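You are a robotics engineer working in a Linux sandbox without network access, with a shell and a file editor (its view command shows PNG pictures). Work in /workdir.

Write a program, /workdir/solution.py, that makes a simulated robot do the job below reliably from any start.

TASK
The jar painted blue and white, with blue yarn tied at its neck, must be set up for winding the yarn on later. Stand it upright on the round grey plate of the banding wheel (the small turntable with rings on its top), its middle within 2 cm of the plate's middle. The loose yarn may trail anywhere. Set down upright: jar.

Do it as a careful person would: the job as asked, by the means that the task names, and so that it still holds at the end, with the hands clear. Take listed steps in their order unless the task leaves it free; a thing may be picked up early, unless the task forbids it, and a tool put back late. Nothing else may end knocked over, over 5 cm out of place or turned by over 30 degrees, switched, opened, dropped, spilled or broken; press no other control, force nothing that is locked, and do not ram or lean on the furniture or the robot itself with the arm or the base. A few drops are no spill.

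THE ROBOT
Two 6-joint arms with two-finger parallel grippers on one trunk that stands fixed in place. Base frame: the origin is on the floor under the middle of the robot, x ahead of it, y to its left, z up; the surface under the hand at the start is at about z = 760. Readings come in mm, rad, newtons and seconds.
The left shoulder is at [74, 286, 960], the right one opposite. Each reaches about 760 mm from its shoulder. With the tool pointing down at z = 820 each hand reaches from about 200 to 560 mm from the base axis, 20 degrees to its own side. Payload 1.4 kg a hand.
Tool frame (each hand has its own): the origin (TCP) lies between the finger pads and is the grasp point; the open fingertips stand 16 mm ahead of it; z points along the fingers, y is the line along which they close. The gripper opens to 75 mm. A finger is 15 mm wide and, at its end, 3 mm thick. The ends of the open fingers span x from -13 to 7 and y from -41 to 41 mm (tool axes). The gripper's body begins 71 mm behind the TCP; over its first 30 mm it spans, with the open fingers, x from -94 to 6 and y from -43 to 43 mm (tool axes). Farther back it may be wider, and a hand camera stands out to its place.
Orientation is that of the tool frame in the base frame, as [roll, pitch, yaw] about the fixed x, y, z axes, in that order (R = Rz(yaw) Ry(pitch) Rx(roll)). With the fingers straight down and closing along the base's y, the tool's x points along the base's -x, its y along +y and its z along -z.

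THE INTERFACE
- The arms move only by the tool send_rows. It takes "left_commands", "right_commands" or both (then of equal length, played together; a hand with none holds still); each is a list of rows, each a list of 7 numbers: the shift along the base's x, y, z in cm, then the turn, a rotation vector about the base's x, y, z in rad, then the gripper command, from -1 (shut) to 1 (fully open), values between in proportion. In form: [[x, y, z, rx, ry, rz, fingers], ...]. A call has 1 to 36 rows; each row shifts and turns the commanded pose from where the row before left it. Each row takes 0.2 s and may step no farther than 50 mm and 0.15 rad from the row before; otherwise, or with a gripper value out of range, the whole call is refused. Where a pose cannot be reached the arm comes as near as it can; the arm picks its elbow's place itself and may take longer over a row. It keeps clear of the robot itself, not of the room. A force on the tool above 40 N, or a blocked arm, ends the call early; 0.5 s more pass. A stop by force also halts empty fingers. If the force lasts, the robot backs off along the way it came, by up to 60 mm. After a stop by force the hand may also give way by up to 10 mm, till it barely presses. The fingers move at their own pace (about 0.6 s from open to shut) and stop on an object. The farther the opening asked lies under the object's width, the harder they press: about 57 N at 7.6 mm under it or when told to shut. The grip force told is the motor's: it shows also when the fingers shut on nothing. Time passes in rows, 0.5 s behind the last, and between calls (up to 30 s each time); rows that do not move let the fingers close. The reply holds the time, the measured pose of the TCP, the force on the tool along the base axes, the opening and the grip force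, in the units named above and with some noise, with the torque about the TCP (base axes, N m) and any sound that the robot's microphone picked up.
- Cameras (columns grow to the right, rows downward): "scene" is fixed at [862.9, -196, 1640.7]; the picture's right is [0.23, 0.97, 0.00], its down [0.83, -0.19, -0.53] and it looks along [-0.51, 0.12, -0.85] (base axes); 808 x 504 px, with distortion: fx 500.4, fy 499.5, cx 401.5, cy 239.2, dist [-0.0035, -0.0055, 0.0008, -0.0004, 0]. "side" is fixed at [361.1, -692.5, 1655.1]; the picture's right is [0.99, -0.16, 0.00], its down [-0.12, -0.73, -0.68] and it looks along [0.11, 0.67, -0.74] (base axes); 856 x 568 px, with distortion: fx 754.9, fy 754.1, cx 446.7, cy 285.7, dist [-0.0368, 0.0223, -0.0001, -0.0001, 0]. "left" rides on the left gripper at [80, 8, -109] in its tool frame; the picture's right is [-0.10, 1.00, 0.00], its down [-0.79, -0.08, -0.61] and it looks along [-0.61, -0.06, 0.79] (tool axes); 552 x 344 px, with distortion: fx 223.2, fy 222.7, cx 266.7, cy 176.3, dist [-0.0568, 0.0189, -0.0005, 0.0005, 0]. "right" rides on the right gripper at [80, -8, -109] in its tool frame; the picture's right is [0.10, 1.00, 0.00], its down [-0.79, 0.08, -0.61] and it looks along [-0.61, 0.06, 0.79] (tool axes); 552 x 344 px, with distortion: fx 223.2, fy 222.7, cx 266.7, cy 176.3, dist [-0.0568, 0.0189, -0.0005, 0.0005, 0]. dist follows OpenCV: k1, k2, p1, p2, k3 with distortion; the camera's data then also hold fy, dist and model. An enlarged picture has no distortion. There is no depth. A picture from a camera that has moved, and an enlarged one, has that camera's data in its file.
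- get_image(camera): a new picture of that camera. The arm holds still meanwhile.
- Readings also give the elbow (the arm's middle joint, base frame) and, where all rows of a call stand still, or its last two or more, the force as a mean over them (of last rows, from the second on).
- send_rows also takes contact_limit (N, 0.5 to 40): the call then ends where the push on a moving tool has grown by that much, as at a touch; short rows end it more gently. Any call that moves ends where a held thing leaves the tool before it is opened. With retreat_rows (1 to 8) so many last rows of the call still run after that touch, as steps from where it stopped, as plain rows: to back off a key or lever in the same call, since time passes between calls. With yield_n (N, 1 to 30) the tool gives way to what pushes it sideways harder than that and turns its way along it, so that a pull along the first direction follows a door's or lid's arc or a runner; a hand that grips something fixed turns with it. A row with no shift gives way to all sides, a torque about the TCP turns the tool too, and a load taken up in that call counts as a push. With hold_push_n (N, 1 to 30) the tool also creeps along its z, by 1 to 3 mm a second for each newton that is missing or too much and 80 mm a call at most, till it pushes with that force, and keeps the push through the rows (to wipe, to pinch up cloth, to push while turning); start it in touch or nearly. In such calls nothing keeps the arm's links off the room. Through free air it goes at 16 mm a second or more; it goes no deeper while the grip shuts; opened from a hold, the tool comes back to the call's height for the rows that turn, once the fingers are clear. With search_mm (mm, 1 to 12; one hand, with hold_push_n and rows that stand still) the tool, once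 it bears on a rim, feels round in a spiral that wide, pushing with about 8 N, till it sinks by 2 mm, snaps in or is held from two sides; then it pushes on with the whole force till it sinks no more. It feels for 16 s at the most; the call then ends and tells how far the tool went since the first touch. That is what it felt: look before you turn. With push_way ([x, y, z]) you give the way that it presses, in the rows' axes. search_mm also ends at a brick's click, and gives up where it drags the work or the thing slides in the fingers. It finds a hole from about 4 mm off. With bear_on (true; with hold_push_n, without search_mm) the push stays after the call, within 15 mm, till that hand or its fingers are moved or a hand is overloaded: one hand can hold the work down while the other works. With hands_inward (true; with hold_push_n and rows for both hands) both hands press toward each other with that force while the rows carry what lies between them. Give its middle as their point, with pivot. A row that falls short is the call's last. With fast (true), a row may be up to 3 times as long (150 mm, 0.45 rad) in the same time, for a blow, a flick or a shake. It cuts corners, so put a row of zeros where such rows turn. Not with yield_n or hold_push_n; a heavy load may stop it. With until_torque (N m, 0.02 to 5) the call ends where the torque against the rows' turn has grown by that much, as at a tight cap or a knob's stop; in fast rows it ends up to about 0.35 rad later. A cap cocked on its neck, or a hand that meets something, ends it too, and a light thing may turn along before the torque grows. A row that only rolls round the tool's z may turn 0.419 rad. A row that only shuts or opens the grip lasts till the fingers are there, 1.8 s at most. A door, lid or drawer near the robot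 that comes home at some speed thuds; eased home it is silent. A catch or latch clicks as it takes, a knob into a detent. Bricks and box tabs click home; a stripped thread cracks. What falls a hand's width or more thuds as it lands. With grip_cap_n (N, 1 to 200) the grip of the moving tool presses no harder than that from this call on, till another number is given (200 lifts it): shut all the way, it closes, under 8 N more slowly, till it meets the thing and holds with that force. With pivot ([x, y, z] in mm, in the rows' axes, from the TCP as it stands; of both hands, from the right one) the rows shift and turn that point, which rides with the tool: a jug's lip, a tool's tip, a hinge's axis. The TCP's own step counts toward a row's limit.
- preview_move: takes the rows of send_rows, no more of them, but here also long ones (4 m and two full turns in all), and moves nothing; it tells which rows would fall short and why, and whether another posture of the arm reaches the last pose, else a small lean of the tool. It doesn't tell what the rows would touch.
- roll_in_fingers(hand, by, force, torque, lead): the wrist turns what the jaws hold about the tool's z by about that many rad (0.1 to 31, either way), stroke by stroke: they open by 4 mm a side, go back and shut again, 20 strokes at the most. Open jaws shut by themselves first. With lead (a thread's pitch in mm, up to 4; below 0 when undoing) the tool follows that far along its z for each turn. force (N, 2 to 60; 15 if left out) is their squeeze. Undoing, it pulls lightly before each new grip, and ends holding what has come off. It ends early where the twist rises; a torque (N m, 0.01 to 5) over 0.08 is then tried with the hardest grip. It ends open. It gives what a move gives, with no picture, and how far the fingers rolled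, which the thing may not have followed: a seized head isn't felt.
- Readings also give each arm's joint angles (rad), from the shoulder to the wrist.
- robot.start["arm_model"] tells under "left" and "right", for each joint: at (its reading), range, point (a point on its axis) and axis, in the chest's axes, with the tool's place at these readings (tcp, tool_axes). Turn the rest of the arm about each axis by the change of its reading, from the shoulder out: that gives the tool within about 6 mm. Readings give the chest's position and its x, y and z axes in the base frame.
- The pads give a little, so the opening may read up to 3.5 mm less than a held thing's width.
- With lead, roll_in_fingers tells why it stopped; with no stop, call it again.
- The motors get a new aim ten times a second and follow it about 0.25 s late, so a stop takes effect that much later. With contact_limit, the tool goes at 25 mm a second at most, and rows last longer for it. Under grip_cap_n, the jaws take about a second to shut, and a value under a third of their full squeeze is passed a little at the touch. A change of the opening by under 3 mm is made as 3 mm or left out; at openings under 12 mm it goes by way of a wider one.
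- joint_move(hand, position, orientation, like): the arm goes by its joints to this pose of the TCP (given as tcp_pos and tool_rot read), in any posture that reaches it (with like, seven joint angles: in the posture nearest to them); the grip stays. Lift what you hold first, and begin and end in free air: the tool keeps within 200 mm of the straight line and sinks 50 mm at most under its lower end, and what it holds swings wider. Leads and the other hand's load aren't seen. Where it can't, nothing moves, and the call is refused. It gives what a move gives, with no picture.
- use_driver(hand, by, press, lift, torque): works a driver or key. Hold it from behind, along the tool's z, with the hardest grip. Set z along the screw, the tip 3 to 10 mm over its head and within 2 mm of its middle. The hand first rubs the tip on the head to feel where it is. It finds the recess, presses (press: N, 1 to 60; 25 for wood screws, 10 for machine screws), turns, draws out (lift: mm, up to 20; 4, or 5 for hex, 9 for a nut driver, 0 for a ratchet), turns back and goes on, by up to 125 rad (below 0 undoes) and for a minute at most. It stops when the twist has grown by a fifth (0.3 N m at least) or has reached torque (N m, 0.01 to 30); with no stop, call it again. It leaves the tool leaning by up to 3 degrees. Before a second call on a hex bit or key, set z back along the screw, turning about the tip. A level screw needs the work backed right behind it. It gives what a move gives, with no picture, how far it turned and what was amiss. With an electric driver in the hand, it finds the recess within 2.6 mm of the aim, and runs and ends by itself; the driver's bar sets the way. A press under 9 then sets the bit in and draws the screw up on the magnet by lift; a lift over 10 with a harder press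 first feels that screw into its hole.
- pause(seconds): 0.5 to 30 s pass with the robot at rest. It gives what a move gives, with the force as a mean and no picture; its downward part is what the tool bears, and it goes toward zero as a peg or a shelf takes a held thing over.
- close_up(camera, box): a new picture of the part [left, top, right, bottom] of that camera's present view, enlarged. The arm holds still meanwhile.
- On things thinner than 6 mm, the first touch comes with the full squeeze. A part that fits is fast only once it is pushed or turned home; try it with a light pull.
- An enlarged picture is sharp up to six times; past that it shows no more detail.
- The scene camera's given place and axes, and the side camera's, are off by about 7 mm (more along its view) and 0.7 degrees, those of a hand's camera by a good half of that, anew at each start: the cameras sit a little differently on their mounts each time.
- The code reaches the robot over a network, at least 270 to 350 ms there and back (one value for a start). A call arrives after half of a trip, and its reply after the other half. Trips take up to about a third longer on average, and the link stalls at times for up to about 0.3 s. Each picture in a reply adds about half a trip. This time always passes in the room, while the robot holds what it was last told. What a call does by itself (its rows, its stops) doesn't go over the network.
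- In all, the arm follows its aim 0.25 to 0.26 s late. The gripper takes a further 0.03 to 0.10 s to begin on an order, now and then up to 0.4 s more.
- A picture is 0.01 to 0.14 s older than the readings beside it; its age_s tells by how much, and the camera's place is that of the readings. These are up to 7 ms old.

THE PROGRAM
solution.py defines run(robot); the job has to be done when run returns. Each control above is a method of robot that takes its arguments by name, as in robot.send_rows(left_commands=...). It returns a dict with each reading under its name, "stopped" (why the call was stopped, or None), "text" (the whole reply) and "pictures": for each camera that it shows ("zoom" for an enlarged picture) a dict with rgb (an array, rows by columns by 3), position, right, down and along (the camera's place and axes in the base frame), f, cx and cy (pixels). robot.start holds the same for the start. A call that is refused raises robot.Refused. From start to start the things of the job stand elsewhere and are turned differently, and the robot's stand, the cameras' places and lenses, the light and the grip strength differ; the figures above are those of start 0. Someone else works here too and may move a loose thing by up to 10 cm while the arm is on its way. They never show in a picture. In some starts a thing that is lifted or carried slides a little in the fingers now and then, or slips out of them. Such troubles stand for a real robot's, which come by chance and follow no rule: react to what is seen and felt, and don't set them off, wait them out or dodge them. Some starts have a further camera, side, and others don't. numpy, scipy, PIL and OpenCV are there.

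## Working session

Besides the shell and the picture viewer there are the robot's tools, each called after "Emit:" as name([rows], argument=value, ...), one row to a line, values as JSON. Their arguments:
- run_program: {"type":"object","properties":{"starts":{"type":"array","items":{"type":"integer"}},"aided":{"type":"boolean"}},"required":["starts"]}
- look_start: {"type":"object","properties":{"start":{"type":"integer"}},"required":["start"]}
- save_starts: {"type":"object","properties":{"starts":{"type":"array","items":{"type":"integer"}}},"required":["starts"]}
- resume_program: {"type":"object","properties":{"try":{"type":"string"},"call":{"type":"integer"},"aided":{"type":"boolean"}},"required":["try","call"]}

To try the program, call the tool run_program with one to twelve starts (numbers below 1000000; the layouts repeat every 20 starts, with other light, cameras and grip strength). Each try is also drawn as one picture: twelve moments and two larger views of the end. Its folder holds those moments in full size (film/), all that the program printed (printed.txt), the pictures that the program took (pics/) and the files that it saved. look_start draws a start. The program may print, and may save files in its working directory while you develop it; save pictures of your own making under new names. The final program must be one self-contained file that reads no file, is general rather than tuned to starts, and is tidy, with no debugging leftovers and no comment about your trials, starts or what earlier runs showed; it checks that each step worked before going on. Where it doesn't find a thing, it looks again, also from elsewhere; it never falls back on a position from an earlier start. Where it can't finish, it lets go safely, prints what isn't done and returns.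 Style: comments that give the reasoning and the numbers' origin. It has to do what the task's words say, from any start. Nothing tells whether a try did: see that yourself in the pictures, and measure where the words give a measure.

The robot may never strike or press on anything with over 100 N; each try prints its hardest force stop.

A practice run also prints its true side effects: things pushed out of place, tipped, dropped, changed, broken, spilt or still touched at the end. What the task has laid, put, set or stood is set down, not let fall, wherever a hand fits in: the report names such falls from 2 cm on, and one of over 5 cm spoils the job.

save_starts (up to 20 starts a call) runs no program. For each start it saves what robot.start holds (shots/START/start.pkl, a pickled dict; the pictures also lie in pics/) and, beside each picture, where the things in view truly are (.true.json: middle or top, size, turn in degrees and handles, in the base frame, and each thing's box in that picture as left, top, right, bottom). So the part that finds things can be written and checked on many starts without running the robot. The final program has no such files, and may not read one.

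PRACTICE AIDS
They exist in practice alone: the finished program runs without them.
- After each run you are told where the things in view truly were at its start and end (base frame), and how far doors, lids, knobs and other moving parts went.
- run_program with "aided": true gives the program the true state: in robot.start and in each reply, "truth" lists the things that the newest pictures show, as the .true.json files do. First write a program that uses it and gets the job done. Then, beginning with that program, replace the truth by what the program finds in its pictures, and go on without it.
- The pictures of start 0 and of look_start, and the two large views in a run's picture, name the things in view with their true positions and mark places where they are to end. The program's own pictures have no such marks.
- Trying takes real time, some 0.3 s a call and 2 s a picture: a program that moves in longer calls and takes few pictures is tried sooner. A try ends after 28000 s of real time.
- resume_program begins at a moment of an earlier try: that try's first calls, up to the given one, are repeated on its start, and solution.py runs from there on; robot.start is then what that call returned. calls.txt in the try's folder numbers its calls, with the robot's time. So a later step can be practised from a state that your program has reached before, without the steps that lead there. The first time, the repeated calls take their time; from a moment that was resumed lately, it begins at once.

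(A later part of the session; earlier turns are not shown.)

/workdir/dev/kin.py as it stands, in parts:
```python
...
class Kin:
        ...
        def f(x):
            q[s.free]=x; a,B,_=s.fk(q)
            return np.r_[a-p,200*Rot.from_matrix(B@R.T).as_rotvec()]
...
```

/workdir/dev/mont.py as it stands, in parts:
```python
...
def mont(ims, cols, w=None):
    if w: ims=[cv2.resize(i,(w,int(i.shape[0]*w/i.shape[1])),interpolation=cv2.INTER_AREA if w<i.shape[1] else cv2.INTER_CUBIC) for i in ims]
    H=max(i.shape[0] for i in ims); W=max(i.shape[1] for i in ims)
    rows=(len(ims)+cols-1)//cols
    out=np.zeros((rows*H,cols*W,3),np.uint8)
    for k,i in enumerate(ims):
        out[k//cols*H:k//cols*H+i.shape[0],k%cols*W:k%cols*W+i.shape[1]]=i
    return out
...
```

View /workdir/dev/m1.png

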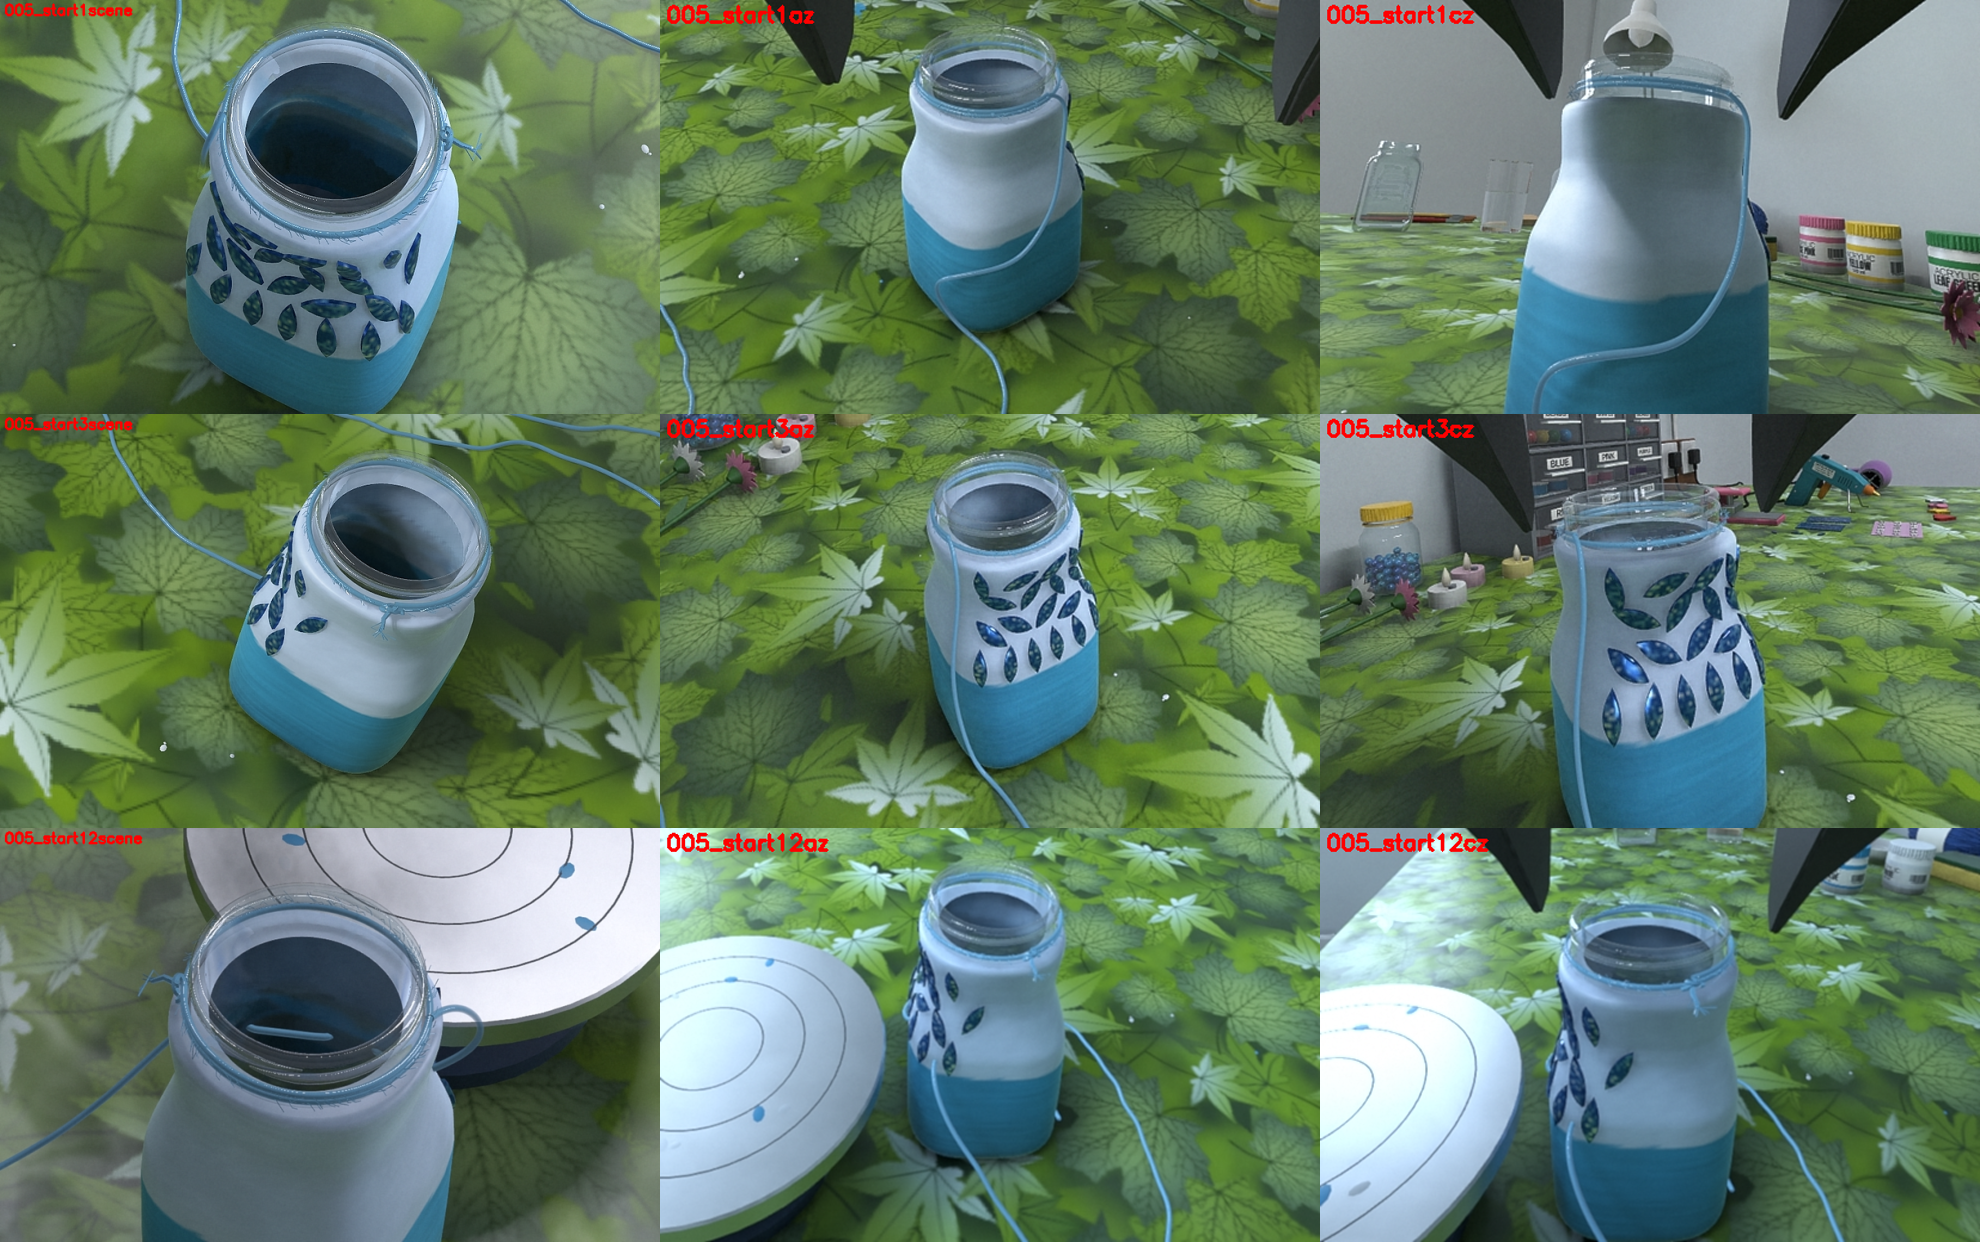

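```bash
cd /workdir; cat > dev/jm.py <<'E'
import numpy as np, cv2
from scipy.spatial.transform import Rotation as Rot
from scipy.ndimage import map_coordinates
from scipy.interpolate import PchipInterpolator as Pc
def project(cam,P):
    d=P-cam['position']; z=np.maximum(d@cam['along'],1)
    x=d@cam['right']/z; y=d@cam['down']/z
    if 'dist' in cam:
        k1,k2,p1,p2,k3=cam['dist']; r2=np.minimum(x*x+y*y,3); s=1+r2*(k1+r2*(k2+r2*k3))
        x,y=x*s+2*p1*x*y+p2*(r2+2*x*x), y*s+p1*(r2+2*y*y)+2*p2*x*y
    return np.stack([cam['cx']+cam['f']*x,cam['cy']+cam.get('fy',cam['f'])*y],-1)
ZK=np.array([0,1.5,5,12,48,60,68,76,84,92,100,108,113,116,118.])
A0=np.array([35,38,40,40.5,40.5,40.5,39.5,37,35,34,34.5,35.5,35.5,33.5,28.])
NZ=np.array([0,60,90,118.]); N0=np.array([4,4,3,2.5])
def surf(z,th,A,N):
    a=Pc(ZK,A)(z); n=np.interp(z,NZ,N); c,s=np.cos(th),np.sin(th)
    r=a/(abs(c)**n+abs(s)**n)**(1/n)
    return np.stack([r*c,r*s,z+0*r],-1)
def inside(P,A,N):
    z=np.clip(P[...,2],0,118); a=Pc(ZK,A)(z); n=np.interp(z,NZ,N)
    return ((abs(P[...,0])**n+abs(P[...,1])**n)**(1/n)<a-0.3)&(P[...,2]>0)&(P[...,2]<118)
def contour(eye,A,N):
    z=np.r_[0.1,0.8,1.5,3,np.arange(5,112,3.),113,114.5,116,117,117.9][:,None]; th=np.linspace(0,2*np.pi,73)[None]
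    V=surf(z,th,A,N); n=np.cross(surf(z,th+1e-3,A,N)-V,surf(z+1e-2,th,A,N)-V); n/=np.linalg.norm(n,axis=-1,keepdims=True)
    n[0]=[0,0,-1]; n[-1]=[0,0,1]
    g=((eye-V)*n).sum(-1); Z,T=np.broadcast_arrays(z,th); out=[]
    for a,b in ((np.s_[:,:-1],np.s_[:,1:]),(np.s_[:-1],np.s_[1:])):
        m=g[a]*g[b]<0; w=g[a][m]/(g[a][m]-g[b][m])
        L=lambda X:X[a][m]+(w if X.ndim==2 else w[:,None])*(X[b][m]-X[a][m])
        out.append((L(Z),L(T),L(n)))
    z,t,n=[np.concatenate(x) for x in zip(*out)]
    P=surf(z,t,A,N); v=eye-P; v/=np.linalg.norm(v,axis=-1,keepdims=True)
    k=~inside(P[:,None]+v[:,None]*np.r_[-130:131:5.][:,None],A,N).any(1)
    return z[k],t[k],n[k]/np.linalg.norm(n[k],axis=-1,keepdims=True)
def feats(rgb):
    I=cv2.GaussianBlur(rgb.astype(np.float32),(0,0),1.0)+8
    L=np.log(I)
    return np.stack([L[...,2]-L[...,1],L[...,1]-L[...,0],L.mean(-1)],-1)
E
cat > dev/col.py <<'E'
import sys,pickle,json,numpy as np,cv2
sys.path.insert(0,'dev'); from jm import *
np.set_printoptions(precision=2,suppress=True,linewidth=200)
for i in range(20):
    s=pickle.load(open(f'shots/{i}/start.pkl','rb')); row=[]
    for c in ['scene','side']:
        cam=s['pictures'][c]; T=[t for t in json.load(open(f'shots/{i}/pics/000_{c}.true.json'))['things'] if t['name']=='leaf-patterned jar'][0]
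        l,u,r,b=T['box']; F=feats(cam['rgb']); f=F[u:b,l:r].reshape(-1,3)
        teal=f[(f[:,0]>-0.05)&(f[:,1]>0.45)&(f[:,2]>4)]; wh=f[(f[:,0]>-0.03)&(f[:,1]<0.25)&(f[:,2]>4.4)]
        g=F[max(0,u-60):b+60,max(0,l-60):r+60].reshape(-1,3); g=g[g[:,0]<-0.15]
        row.append(f"teal {np.median(teal,0) if len(teal) else None} wh {np.median(wh,0)} cl {np.median(g,0)}")
    print(i,*row,sep=' | ')
E
python3 dev/col.py
```

```text
0 | teal [0.08 0.46 4.61] wh [0.09 0.08 5.05] cl [-0.54  0.16  4.52] | teal [0.21 0.76 4.38] wh [0.17 0.2  4.96] cl [-0.49  0.29  4.51]
1 | teal [0.16 0.72 4.27] wh [0.12 0.17 5.03] cl [-0.36  0.21  4.71] | teal [0.22 0.76 4.78] wh [0.12 0.15 5.22] cl [-0.57  0.25  4.53]
2 | teal [0.08 0.64 4.41] wh [0.06 0.13 4.99] cl [-0.38  0.16  4.81] | teal [0.16 0.75 4.71] wh [0.09 0.14 5.08] cl [-0.57  0.23  4.61]
3 | teal [0.19 0.78 4.55] wh [0.09 0.15 5.01] cl [-0.55  0.26  4.46] | teal [0.14 0.69 4.38] wh [0.09 0.21 4.9 ] cl [-0.36  0.24  4.79]
4 | teal [0.2  0.5  4.16] wh [0.09 0.15 4.88] cl [-0.37  0.17  4.6 ] | teal [0.24 0.76 4.54] wh [0.14 0.15 5.09] cl [-0.56  0.24  4.51]
5 | teal [0.13 0.51 4.18] wh [0.11 0.13 5.08] cl [-0.35  0.18  4.71] | teal [0.24 0.66 4.45] wh [0.14 0.13 5.05] cl [-0.6   0.23  4.48]
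6 | teal [0.21 0.76 4.63] wh [0.11 0.13 5.17] cl [-0.6   0.24  4.49] | teal [0.1  0.72 4.34] wh [0.06 0.15 4.96] cl [-0.37  0.16  4.91]
7 | teal [0.17 0.59 4.67] wh [0.11 0.14 5.04] cl [-0.52  0.24  4.55] | teal [0.12 0.72 4.26] wh [0.09 0.16 4.86] cl [-0.48  0.23  4.6 ]
8 | teal [0.23 0.73 4.64] wh [0.13 0.14 5.  ] cl [-0.55  0.23  4.36] | teal [0.12 0.63 4.31] wh [0.07 0.13 4.95] cl [-0.32  0.16  4.58]
9 | teal [0.25 0.77 4.77] wh [0.15 0.17 5.08] cl [-0.52  0.26  4.46] | teal [0.12 0.57 4.25] wh [0.1  0.16 4.98] cl [-0.41  0.19  4.48]
10 | teal [0.05 0.48 4.25] wh [0.04 0.14 4.83] cl [-0.36  0.14  4.64] | teal [0.08 0.7  4.14] wh [0.07 0.12 4.75] cl [-0.53  0.19  4.43]
11 | teal [0.14 0.69 4.3 ] wh [0.11 0.14 4.98] cl [-0.31  0.15  4.76] | teal [0.22 0.71 4.6 ] wh [0.13 0.13 5.12] cl [-0.56  0.24  4.44]
12 | teal [0.16 0.56 4.5 ] wh [0.09 0.14 5.12] cl [-0.26  0.15  4.92] | teal [0.22 0.59 4.39] wh [0.14 0.16 5.05] cl [-0.56  0.26  4.42]
13 | teal [0.13 0.5  4.37] wh [0.1  0.15 5.08] cl [-0.34  0.22  4.54] | teal [0.25 0.79 4.74] wh [0.14 0.15 5.21] cl [-0.52  0.29  4.46]
14 | teal [0.29 0.49 4.23] wh [0.09 0.14 4.99] cl [-0.44  0.16  4.6 ] | teal [0.21 0.76 4.47] wh [0.14 0.2  4.93] cl [-0.52  0.27  4.46]
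15 | teal [0.14 0.74 4.31] wh [0.08 0.16 4.87] cl [-0.3   0.17  4.8 ] | teal [0.2  0.73 4.58] wh [0.1  0.12 5.04] cl [-0.58  0.22  4.38]
16 | teal [0.13 0.63 4.3 ] wh [0.1  0.16 4.9 ] cl [-0.35  0.17  4.5 ] | teal [0.25 0.76 4.75] wh [0.13 0.12 5.09] cl [-0.55  0.22  4.46]
17 | teal [0.2  0.67 4.55] wh [0.1  0.13 4.96] cl [-0.6  0.2  4.4] | teal [0.08 0.67 4.29] wh [0.03 0.09 4.92] cl [-0.48  0.16  4.69]
18 | teal [0.07 0.55 4.36] wh [0.09 0.17 4.98] cl [-0.4   0.21  4.62] | teal [0.14 0.68 4.32] wh [0.09 0.16 4.93] cl [-0.5   0.22  4.51]
19 | teal [0.04 0.56 4.39] wh [0.04 0.14 4.97] cl [-0.47  0.18  4.56] | teal [0.14 0.66 4.5 ] wh [0.07 0.16 4.95] cl [-0.6   0.23  4.46]
```

```bash
cd /workdir; cat > dev/fitprof.py <<'E'
import sys,pickle,json,numpy as np,cv2
sys.path.insert(0,'dev'); from jm import *; from mont import mont
from scipy.optimize import least_squares
np.set_printoptions(precision=2,suppress=True,linewidth=200)
V=[]
for r in ['005_start1','005_start3','005_start12']:
    for x in pickle.load(open(f'runs/{r}/shots.pkl','rb')):
        if x[0] in ('scene','side','az','bz'): V.append(dict(n=r[4:]+x[0],cam=x[1],c=x[4]['centre'],yaw=x[4]['yaw'],hand=x[2] is not None))
for x in pickle.load(open('runs/004_start0/shots.pkl','rb')):
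    if x[0] in ('az','bz'): V.append(dict(n='0'+x[0],cam=x[1],c=[714,-220],yaw=-69,hand=True))
V.append(dict(n='8',cam=pickle.load(open('runs/003_start8/zooms.pkl','rb'))[0][2],c=[599,-159],yaw=-170,hand=False))
for v in V:
    v['F']=feats(v['cam']['rgb']); v['x']=np.zeros(6); v['t0']=np.array([*v['c'][:2],760.]); v['R0']=Rot.from_euler('z',v['yaw'],degrees=True).as_matrix()
def pose(v,x): 
    R=Rot.from_rotvec(x[3:]/100).as_matrix()@v['R0']; return R,v['t0']+x[:3]+np.array([0,0,60])-R@[0,0,60]
def pts(z,t,kind,S):
    A,N,(zp,rm,ry,zy)=S[:15],S[15:19],S[19:]
    z=np.where(kind==1,zp,z); P=surf(z,t,A,N)
    P[kind==2]=np.stack([rm*np.cos(t),rm*np.sin(t),118+0*t],-1)[kind==2]
    return P
def match(v,S,Lmm):
    R,t=pose(v,v['x']); cam=v['cam']; eye=(cam['position']-t)@R; A,N=S[:15],S[15:19]
    z,th,n=contour(eye,A,N); kind=np.zeros(len(z),int); k=z<116; z,th,n,kind=z[k],th[k],n[k],kind[k]
    a=np.linspace(0,2*np.pi,60,endpoint=False); P=surf(S[19]+0*a,a,A,N); d=eye-P; d/=np.linalg.norm(d,axis=1)[:,None]
    k=~inside(P[:,None]+d[:,None]*np.r_[3:130:4.][:,None],A-0,N).any(1); b=a[k]
    z=np.r_[z,0*b+48]; th=np.r_[th,b]; kind=np.r_[kind,0*b+1]; 
    if eye[2]>150:
        z=np.r_[z,0*a+118]; th=np.r_[th,a]; kind=np.r_[kind,0*a+2]
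    P=pts(z,th,kind,S); T=pts(z,th+1e-2,kind,S)
    uv=project(cam,P@R.T+t); tv=project(cam,T@R.T+t)-uv; nn=np.stack([tv[:,1],-tv[:,0]],-1)
    ref=np.zeros_like(P); ref[kind==0]=n; ref[kind==1]=[0,0,1]; ref[kind==2]=P[kind==2]*[1,1,0]/27
    rv=project(cam,(P+ref)@R.T+t)-uv
    nn=np.where((kind==0)[:,None],rv,nn*np.sign((nn*rv).sum(1))[:,None]); nn/=np.linalg.norm(nn,axis=1)[:,None]
    ppm=cam['f']/np.linalg.norm(eye-[0,0,60]); s=np.arange(-Lmm,Lmm+.01,0.25)*ppm
    def samp(o):
        q=uv[:,None]+nn[:,None]*(s+o*ppm)[:,None]
        return np.stack([map_coordinates(v['F'][...,c],[q[...,1],q[...,0]],order=1,cval=np.nan) for c in range(3)],-1)
    sg=lambda x:1/(1+np.exp(-x))
    def resp(i,o):
        return np.where((kind==0)[:,None],sg((i[...,0]-0.0)/0.04)-sg((o[...,0]-0.0)/0.04),np.where((kind==1)[:,None],(i[...,1]-o[...,1])*2*(o[...,2]>i[...,2]),(o[...,2]-i[...,2])*1.5))
    D=np.nan_to_num(np.mean([resp(samp(-w),samp(w)) for w in (0.3,0.6,1.2,2.4)],0))
    j=D.argmax(1); ok=(D.max(1)>0.35)&(j>0)&(j<len(s)-1)
    v['m']=(z[ok],th[ok],kind[ok],(uv+nn*s[j][:,None])[ok],nn[ok],ppm); v['all']=uv
def res(v,x,S):
    z,th,kind,q,nn,ppm=v['m']; R,t=pose(v,x)
    r=((project(v['cam'],pts(z,th,kind,S)@R.T+t)-q)*nn).sum(1)/ppm
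    return np.r_[r,x[:3]/15,x[3:]/(6 if v['hand'] else 1.5)]
S=np.r_[A0,N0,48,27,32,122]
for L in (20,15,10,8,5,4,3):
    for v in V:
        match(v,S,L); v['x']=least_squares(lambda x:res(v,x,S),v['x'],loss='cauchy',f_scale=L/5).x
for L in (4,3,2.5,2,2):
    for v in V: match(v,S,L)
    def f(X):
        s=X[:23]; return np.r_[np.concatenate([res(v,X[23+6*i:29+6*i],s) for i,v in enumerate(V)]),(s[:15]-A0)/3,(s[15:19]-N0)/1,(s[4]-40.3)*20,(s[21:]-[32,122])]
    X=least_squares(f,np.r_[S,np.concatenate([v['x'] for v in V])],loss='cauchy',f_scale=0.5,max_nfev=12).x
    S=X[:23]
    for i,v in enumerate(V): v['x']=X[23+6*i:29+6*i]
    print(S)
ims=[]
for v in V:
    print(v['n'],v['x'],len(v['m'][0]),np.median(abs(res(v,v['x'],S))))
    match(v,S,2); im=v['cam']['rgb'][:,:,::-1].copy(); R,t=pose(v,v['x'])
    for u in v['all']: cv2.circle(im,tuple(np.round(u).astype(int)),1,(0,0,255),-1)
    a=np.linspace(0,6.28,40)
    for r,z in ((31,135),(33,123)):
        for u in project(v['cam'],np.stack([r*np.cos(a),r*np.sin(a),z+0*a],-1)@R.T+t): cv2.circle(im,tuple(np.round(u).astype(int)),1,(0,255,255),-1)
    c=project(v['cam'],R@[0,0,70]+t); h=85*v['m'][5]; k=220/h*(-1 if v['hand'] else 1)
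    ims.append(cv2.warpAffine(im,np.array([[k,0,190-c[0]*k],[0,k,220-c[1]*k]]),(380,440)))
cv2.imwrite('dev/m1.png',mont(ims,5)); pickle.dump((S,V),open('dev/prof.pkl','wb'))
E
time python3 dev/fitprof.py
```

```text
[ 34.52  35.07  38.45  39.7   40.11  39.92  39.22  36.63  34.44  33.25  34.35  36.35  36.2   38.7   28.     3.36   3.46   3.04   2.16  52.12  26.36  32.   122.  ]
[ 33.5   34.85  37.82  39.61  40.28  40.09  39.3   36.69  34.61  33.28  34.36  36.35  36.68  37.15  28.     3.41   3.44   3.1    2.19  53.92  26.57  32.   122.  ]
[ 33.16  34.54  37.58  39.54  40.29  40.11  39.36  36.78  34.78  33.41  34.32  36.28  36.83  36.47  27.99   3.37   3.41   2.98   2.22  54.66  26.6   32.   122.  ]
[ 32.83  34.16  37.37  39.47  40.29  40.25  39.48  36.82  34.7   33.18  34.17  36.08  36.41  35.44  28.01   3.38   3.36   3.05   2.29  55.11  26.59  32.   122.  ]
[ 32.91  33.98  37.35  39.53  40.29  40.18  39.48  36.7   34.51  32.81  33.84  36.18  36.52  36.53  28.     3.36   3.35   3.22   2.15  55.37  26.54  32.   122.  ]
start1scene [-20.27   1.23  -4.88  -2.31  -6.73   0.49] 181 0.32349572520885855
start1side [10.21  2.57 -2.99  6.37  2.46 -0.08] 186 0.30772277814363
start1az [15.9   4.75 14.91 -2.95  0.86  1.06] 216 0.20200172541047184
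start1bz [ 2.44  1.86 17.21 -1.58 -5.43  5.07] 51 0.2845240902584964
start3scene [ 2.59 18.91 -1.25 -9.95 -4.69  0.08] 137 0.2283476450430063
start3side [  0.8  -15.31 -15.84   6.22  -0.87   0.39] 186 0.3804285071367835
start3az [  5.27 -12.45   7.29  -0.28  -1.25  -8.12] 193 0.31564760924085394
start3bz [ 5.81 -3.35  7.69  1.91  1.56 -4.39] 161 0.2599502639896629
start12scene [-4.58 -7.87 -3.08  0.11  0.74 -0.44] 124 0.15456376095295465
start12side [ 0.57 -1.62  2.52  0.87  0.31  4.11] 156 0.23379648900097785
start12az [13.3   7.25  8.08 -0.56 -0.84  1.52] 168 0.2821165318090355
start12bz [11.17  8.1   4.61 -1.7  -1.04 -0.54] 173 0.2912860879184513
0az [ 3.19  7.53 -0.19  3.61  3.27 -0.68] 143 0.28154062323110585
0bz [-2.04  6.09  2.4   4.45  7.17  3.04] 136 0.4708307433924911
8 [-11.06 -22.1  -12.89  13.37  -0.47   0.07] 156 0.31944380632083413
real	0m22.858s
user	0m27.927s
sys	0m0.283s
```

View /workdir/dev/m1.png

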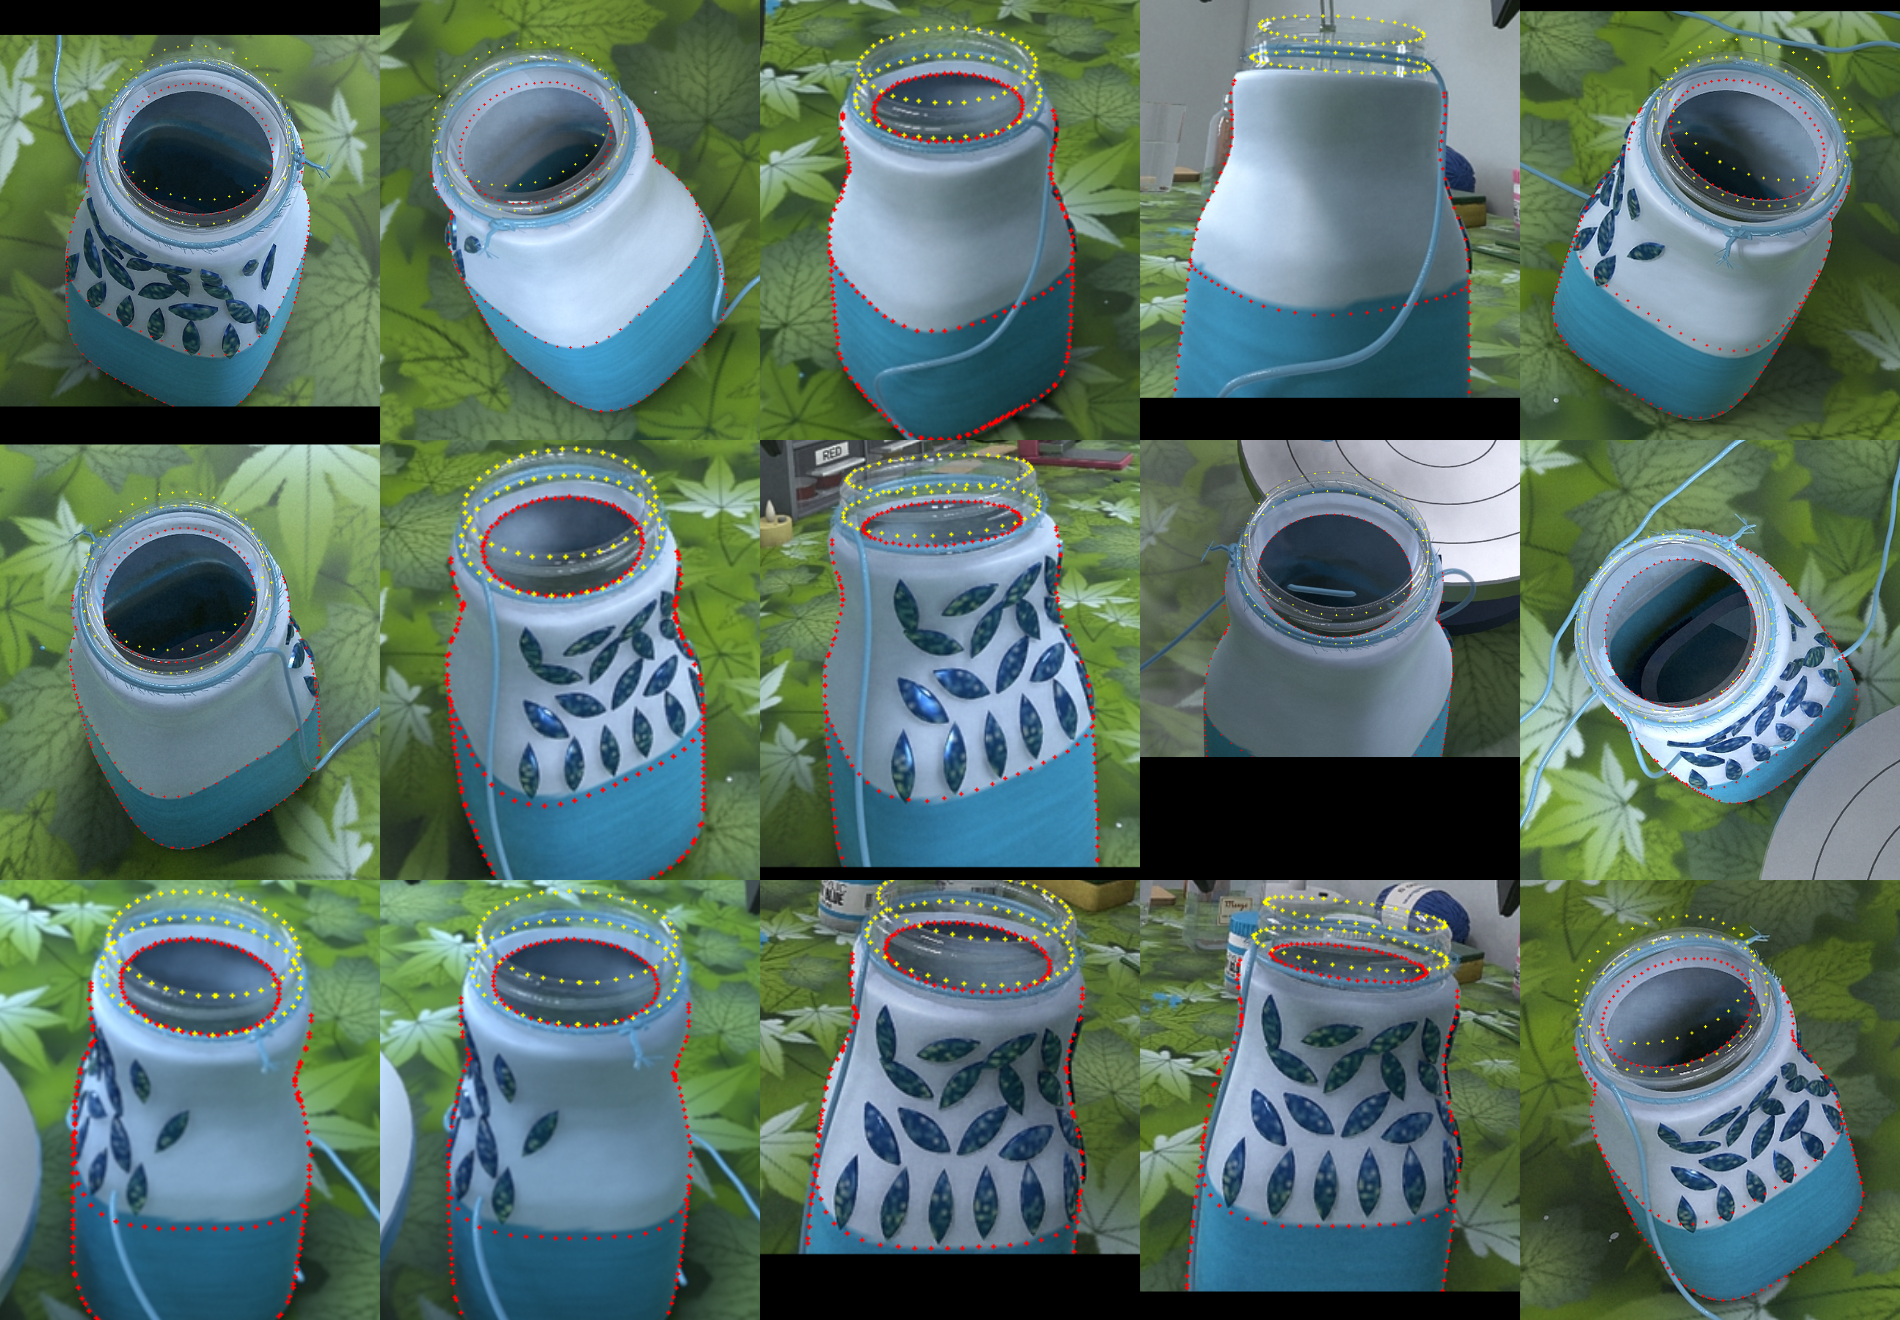

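```bash
cd /workdir; python3 - <<'E'
s=open('dev/fitprof.py').read()
s=s.replace("118+0*t]","zy+0*t]").replace("else 1.5)","else 0.15)").replace("S=np.r_[A0,N0,48,27,32,122]","A0=np.array([33,34.5,37.5,39.6,40.3,40.2,39.5,36.7,34.5,33,34,36.1,36.3,34.5,28]);N0=np.array([3.4,3.4,3.1,2.3])\nS=np.r_[A0,N0,57,26.5,32,117]").replace("(s[21:]-[32,122])","(s[21:]-[32,117])/5")
s=s.replace("loss='cauchy',f_scale=L/5","loss=LOSS,f_scale=L/5").replace("loss='cauchy',f_scale=0.5,max_nfev=12","loss='linear',max_nfev=12").replace("loss=LOSS,f_scale=L/5","loss='linear'").replace("lambda x:res(v,x,S)","lambda x:res(v,x,S,L/5)").replace("def res(v,x,S):","def res(v,x,S,c=0.5):").replace("    return np.r_[r,x[:3]","    r=np.sign(r)*np.sqrt(np.log1p((r/c)**2))*0.5\n    return np.r_[r,x[:3]").replace("for L in (4,3,2.5,2,2)","for L in (4,4,3,3,2.5,2,2)").replace("((31,135),(33,123))","((30.5,135),(32,124))")
open('dev/fitprof.py','w').write(s)
E
time python3 dev/fitprof.py
```

```text
[ 33.47  33.85  38.    39.83  40.29  39.92  39.48  36.77  34.06  32.18  32.95  35.32  36.19  41.5   28.     3.25   3.2    3.37   2.2   57.7   26.46  32.   118.18]
[ 33.    31.31  37.69  39.77  40.29  40.    39.65  37.21  34.56  32.77  33.31  35.78  36.18  39.23  28.     3.29   3.24   3.18   2.04  58.39  26.51  32.   119.12]
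[ 33.    31.21  37.05  39.71  40.29  40.01  39.82  37.72  35.16  33.25  33.42  35.36  36.58  36.99  28.     3.3    3.25   3.     2.15  59.25  26.54  32.   120.06]
[ 32.06  31.35  36.72  39.79  40.29  40.    39.77  37.5   34.93  32.83  33.03  34.92  35.86  36.27  28.     3.25   3.23   3.18   2.27  59.44  26.53  32.   120.07]
[ 33.    32.2   36.36  39.77  40.29  40.    39.84  37.63  35.01  33.01  33.12  34.82  35.92  36.22  28.     3.24   3.24   3.08   2.29  59.8   26.55  32.   120.39]
[ 32.29  31.98  36.16  39.79  40.29  40.01  39.8   37.64  34.87  32.92  32.93  34.69  35.81  36.28  28.     3.21   3.24   3.2    2.27  59.94  26.54  32.   120.43]
[ 31.36  31.75  35.92  39.76  40.29  40.    39.77  37.56  34.7   32.65  32.68  34.52  35.67  36.15  28.     3.22   3.23   3.27   2.31  60.03  26.53  32.   120.46]
start1scene [-15.91   0.1   -0.3   -0.12   0.03   0.02] 171 0.2416706951498201
start1side [ 6.55  8.32  3.92  0.05 -0.1   0.  ] 173 0.2527736379562551
start1az [13.38  3.66 14.26 -1.12 -4.52  2.09] 187 0.17987633356989338
start1bz [ 0.75  1.59 14.31 -1.09 -6.36  0.48] 71 0.2198987772857846
start3scene [ 4.82 12.72  3.07  0.06 -0.07  0.01] 162 0.24254000108795212
start3side [ 1.46 -9.85 -7.26  0.02 -0.01 -0.01] 166 0.22803565068060885
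start3az [  5.5  -12.65   4.82  -0.58  -1.6   -4.37] 198 0.2179783940979169
start3bz [ 4.21 -2.91  5.34  0.54 -3.21 -3.97] 142 0.18954231077019854
start12scene [-2.13 -9.19 -2.69 -0.05  0.02 -0.  ] 128 0.16079760485950684
start12side [ 0.57 -1.69  0.1   0.07  0.01  0.01] 142 0.22686996178127183
start12az [13.61  7.4   5.54 -0.59 -1.17  2.17] 178 0.26193088639174045
start12bz [10.97  7.99  2.55 -1.14 -1.57 -0.06] 166 0.3137442407374555
0az [-0.54  7.05 -1.27  4.22  2.29 -1.05] 138 0.3921550870242776
0bz [-1.89  5.87 -0.64  6.62  3.12  7.1 ] 118 0.2878021938080254
8 [-10.41 -14.37  -6.94   0.02   0.1   -0.01] 172 0.23218518512656683
real	0m39.687s
user	0m48.211s
sys	0m0.174s
```

View /workdir/dev/m1.png

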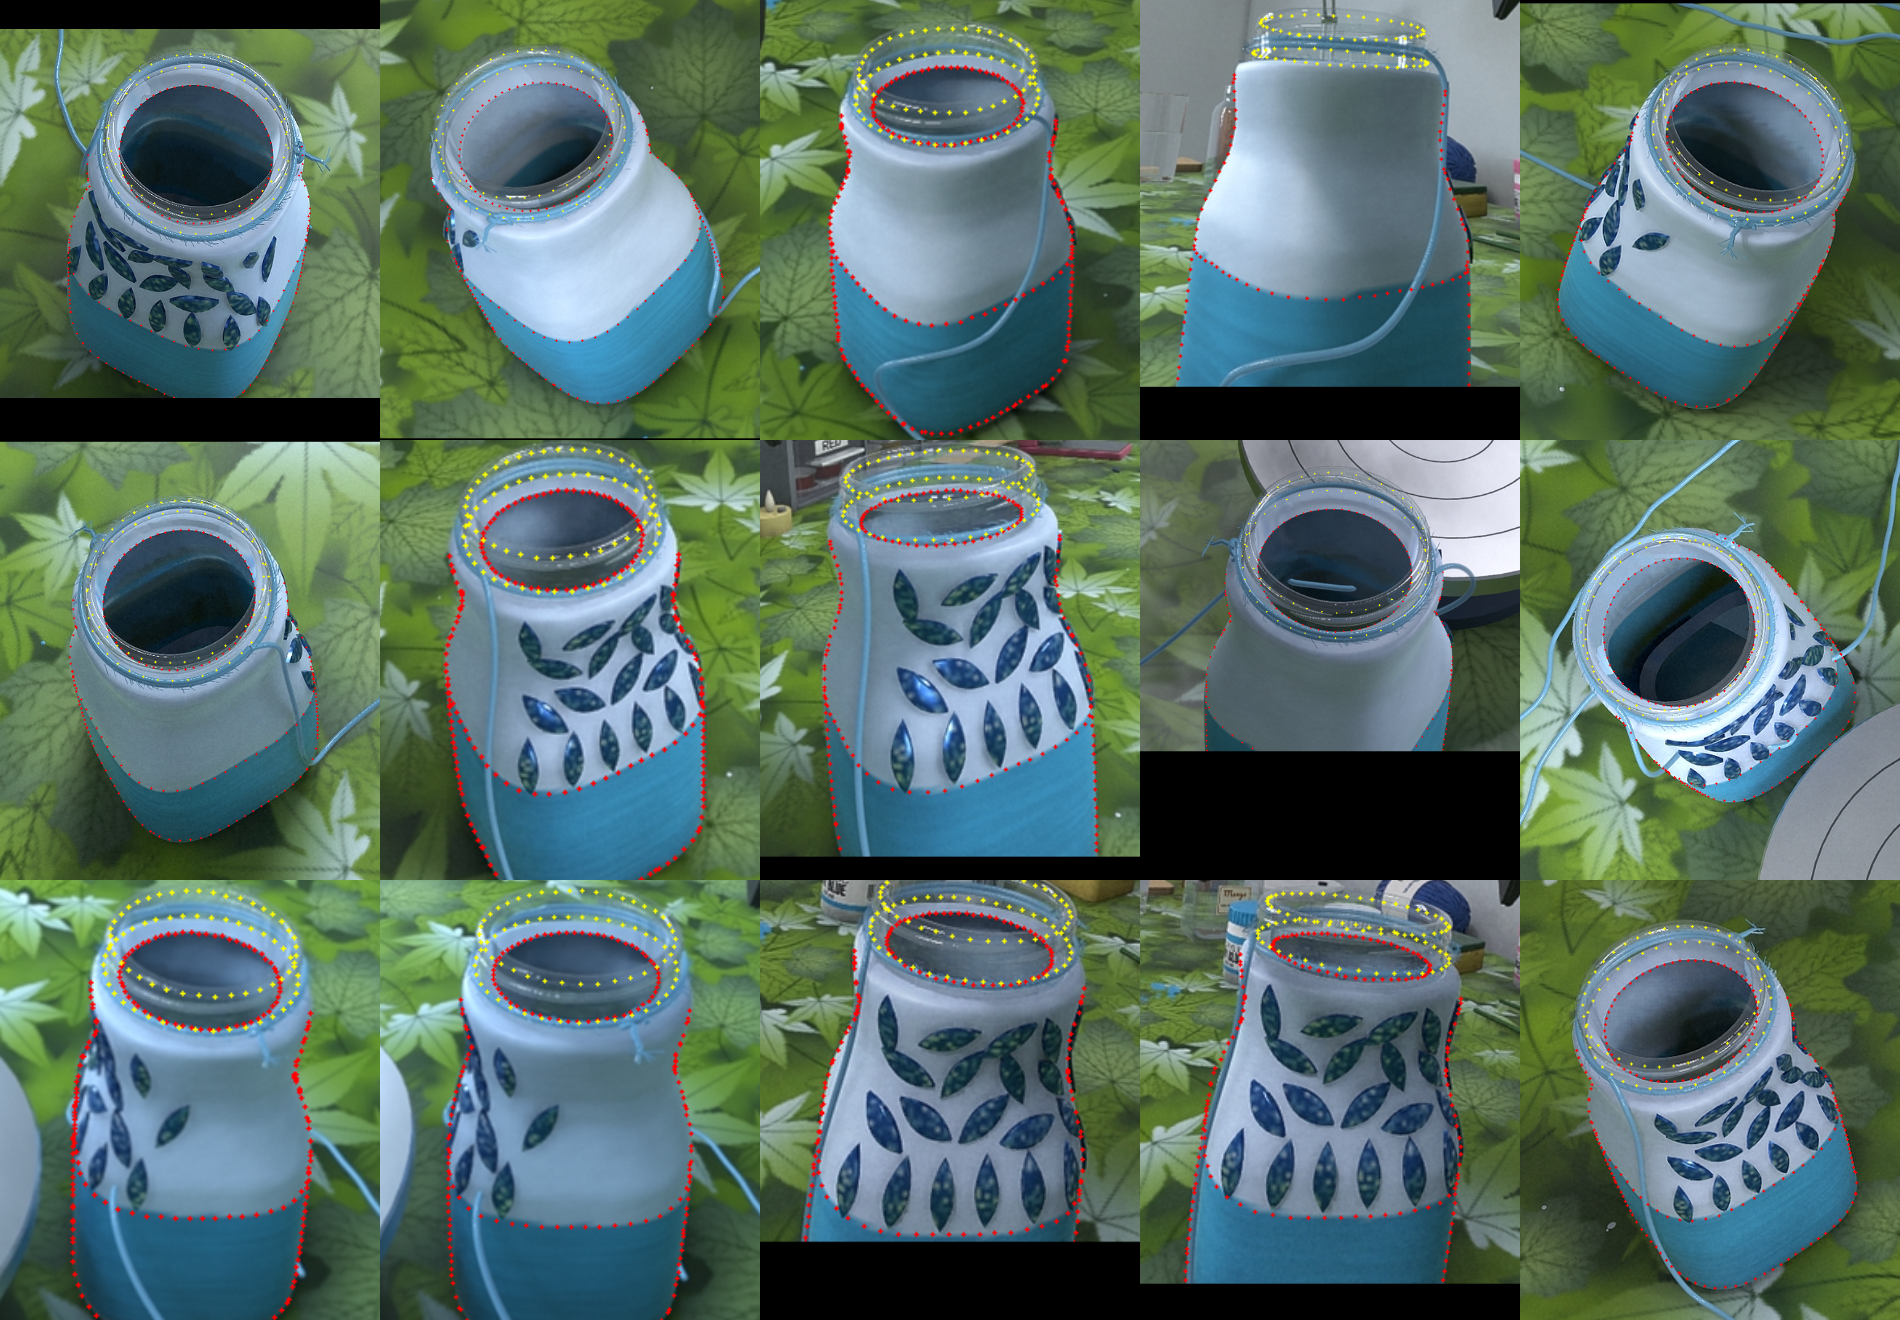

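```bash
cd /workdir; cat > dev/tips.py <<'E'
import sys,pickle,json,numpy as np,cv2
sys.path.insert(0,'dev'); from jm import *; from mont import mont
np.set_printoptions(precision=2,suppress=True,linewidth=200)
ims=[]
for h in ('left','right'):
  for i in range(10):
    s=pickle.load(open(f'shots/{i}/start.pkl','rb')); cam=s['pictures'][h]
    R=Rot.from_euler('xyz',s[h+'_tool_rot']).as_matrix(); p=np.array(s[h+'_tcp_pos'])
    if i<4: print(h,i,(cam['position']-p)@R,cam['along']@R,cam['right']@R,cam['f'],cam['cx'],cam['cy'],cam['dist'],cam['rgb'].shape)
    im=cv2.resize(cam['rgb'][115:185,175:365,::-1],None,fx=2.6,fy=2.6,interpolation=cv2.INTER_CUBIC)
    for y in (-37.5,37.5):
      for x in (7,0,-7):
        u=(project(cam,p+R@[x,y,16])-[175,115]+.5)*2.6-.5; cv2.circle(im,tuple(np.round(u).astype(int)),2,(0,0,255),-1)
    ims.append(im)
cv2.imwrite('dev/m1.png',mont(ims,4))
E
python3 dev/tips.py
```

```text
left 0 [  80.42    8.19 -109.91] [-0.61 -0.06  0.79] [-0.1  1.  -0. ] 223.2 266.7 176.3 [-0.06  0.02 -0.    0.    0.  ] (344, 552, 3)
left 1 [  80.69    8.02 -109.88] [-0.61 -0.06  0.79] [-0.1  1.   0. ] 223.2 266.7 176.3 [-0.06  0.02 -0.    0.    0.  ] (344, 552, 3)
left 2 [  80.1     8.52 -109.87] [-0.61 -0.06  0.79] [-0.1  1.   0. ] 223.2 266.7 176.3 [-0.06  0.02 -0.    0.    0.  ] (344, 552, 3)
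left 3 [  79.89    8.01 -109.91] [-0.61 -0.06  0.79] [-0.1  1.   0. ] 223.2 266.7 176.3 [-0.06  0.02 -0.    0.    0.  ] (344, 552, 3)
right 0 [  80.18   -7.77 -109.71] [-0.61  0.06  0.79] [ 0.1  1.  -0. ] 223.2 266.7 176.3 [-0.06  0.02 -0.    0.    0.  ] (344, 552, 3)
right 1 [  80.49   -8.41 -109.4 ] [-0.61  0.06  0.79] [ 0.1  1.  -0. ] 223.2 266.7 176.3 [-0.06  0.02 -0.    0.    0.  ] (344, 552, 3)
right 2 [  80.22   -7.84 -109.52] [-0.61  0.06  0.79] [0.1  0.99 0.  ] 223.2 266.7 176.3 [-0.06  0.02 -0.    0.    0.  ] (344, 552, 3)
right 3 [  79.86   -7.72 -109.66] [-0.61  0.06  0.79] [0.1 1.  0. ] 223.2 266.7 176.3 [-0.06  0.02 -0.    0.    0.  ] (344, 552, 3)
```

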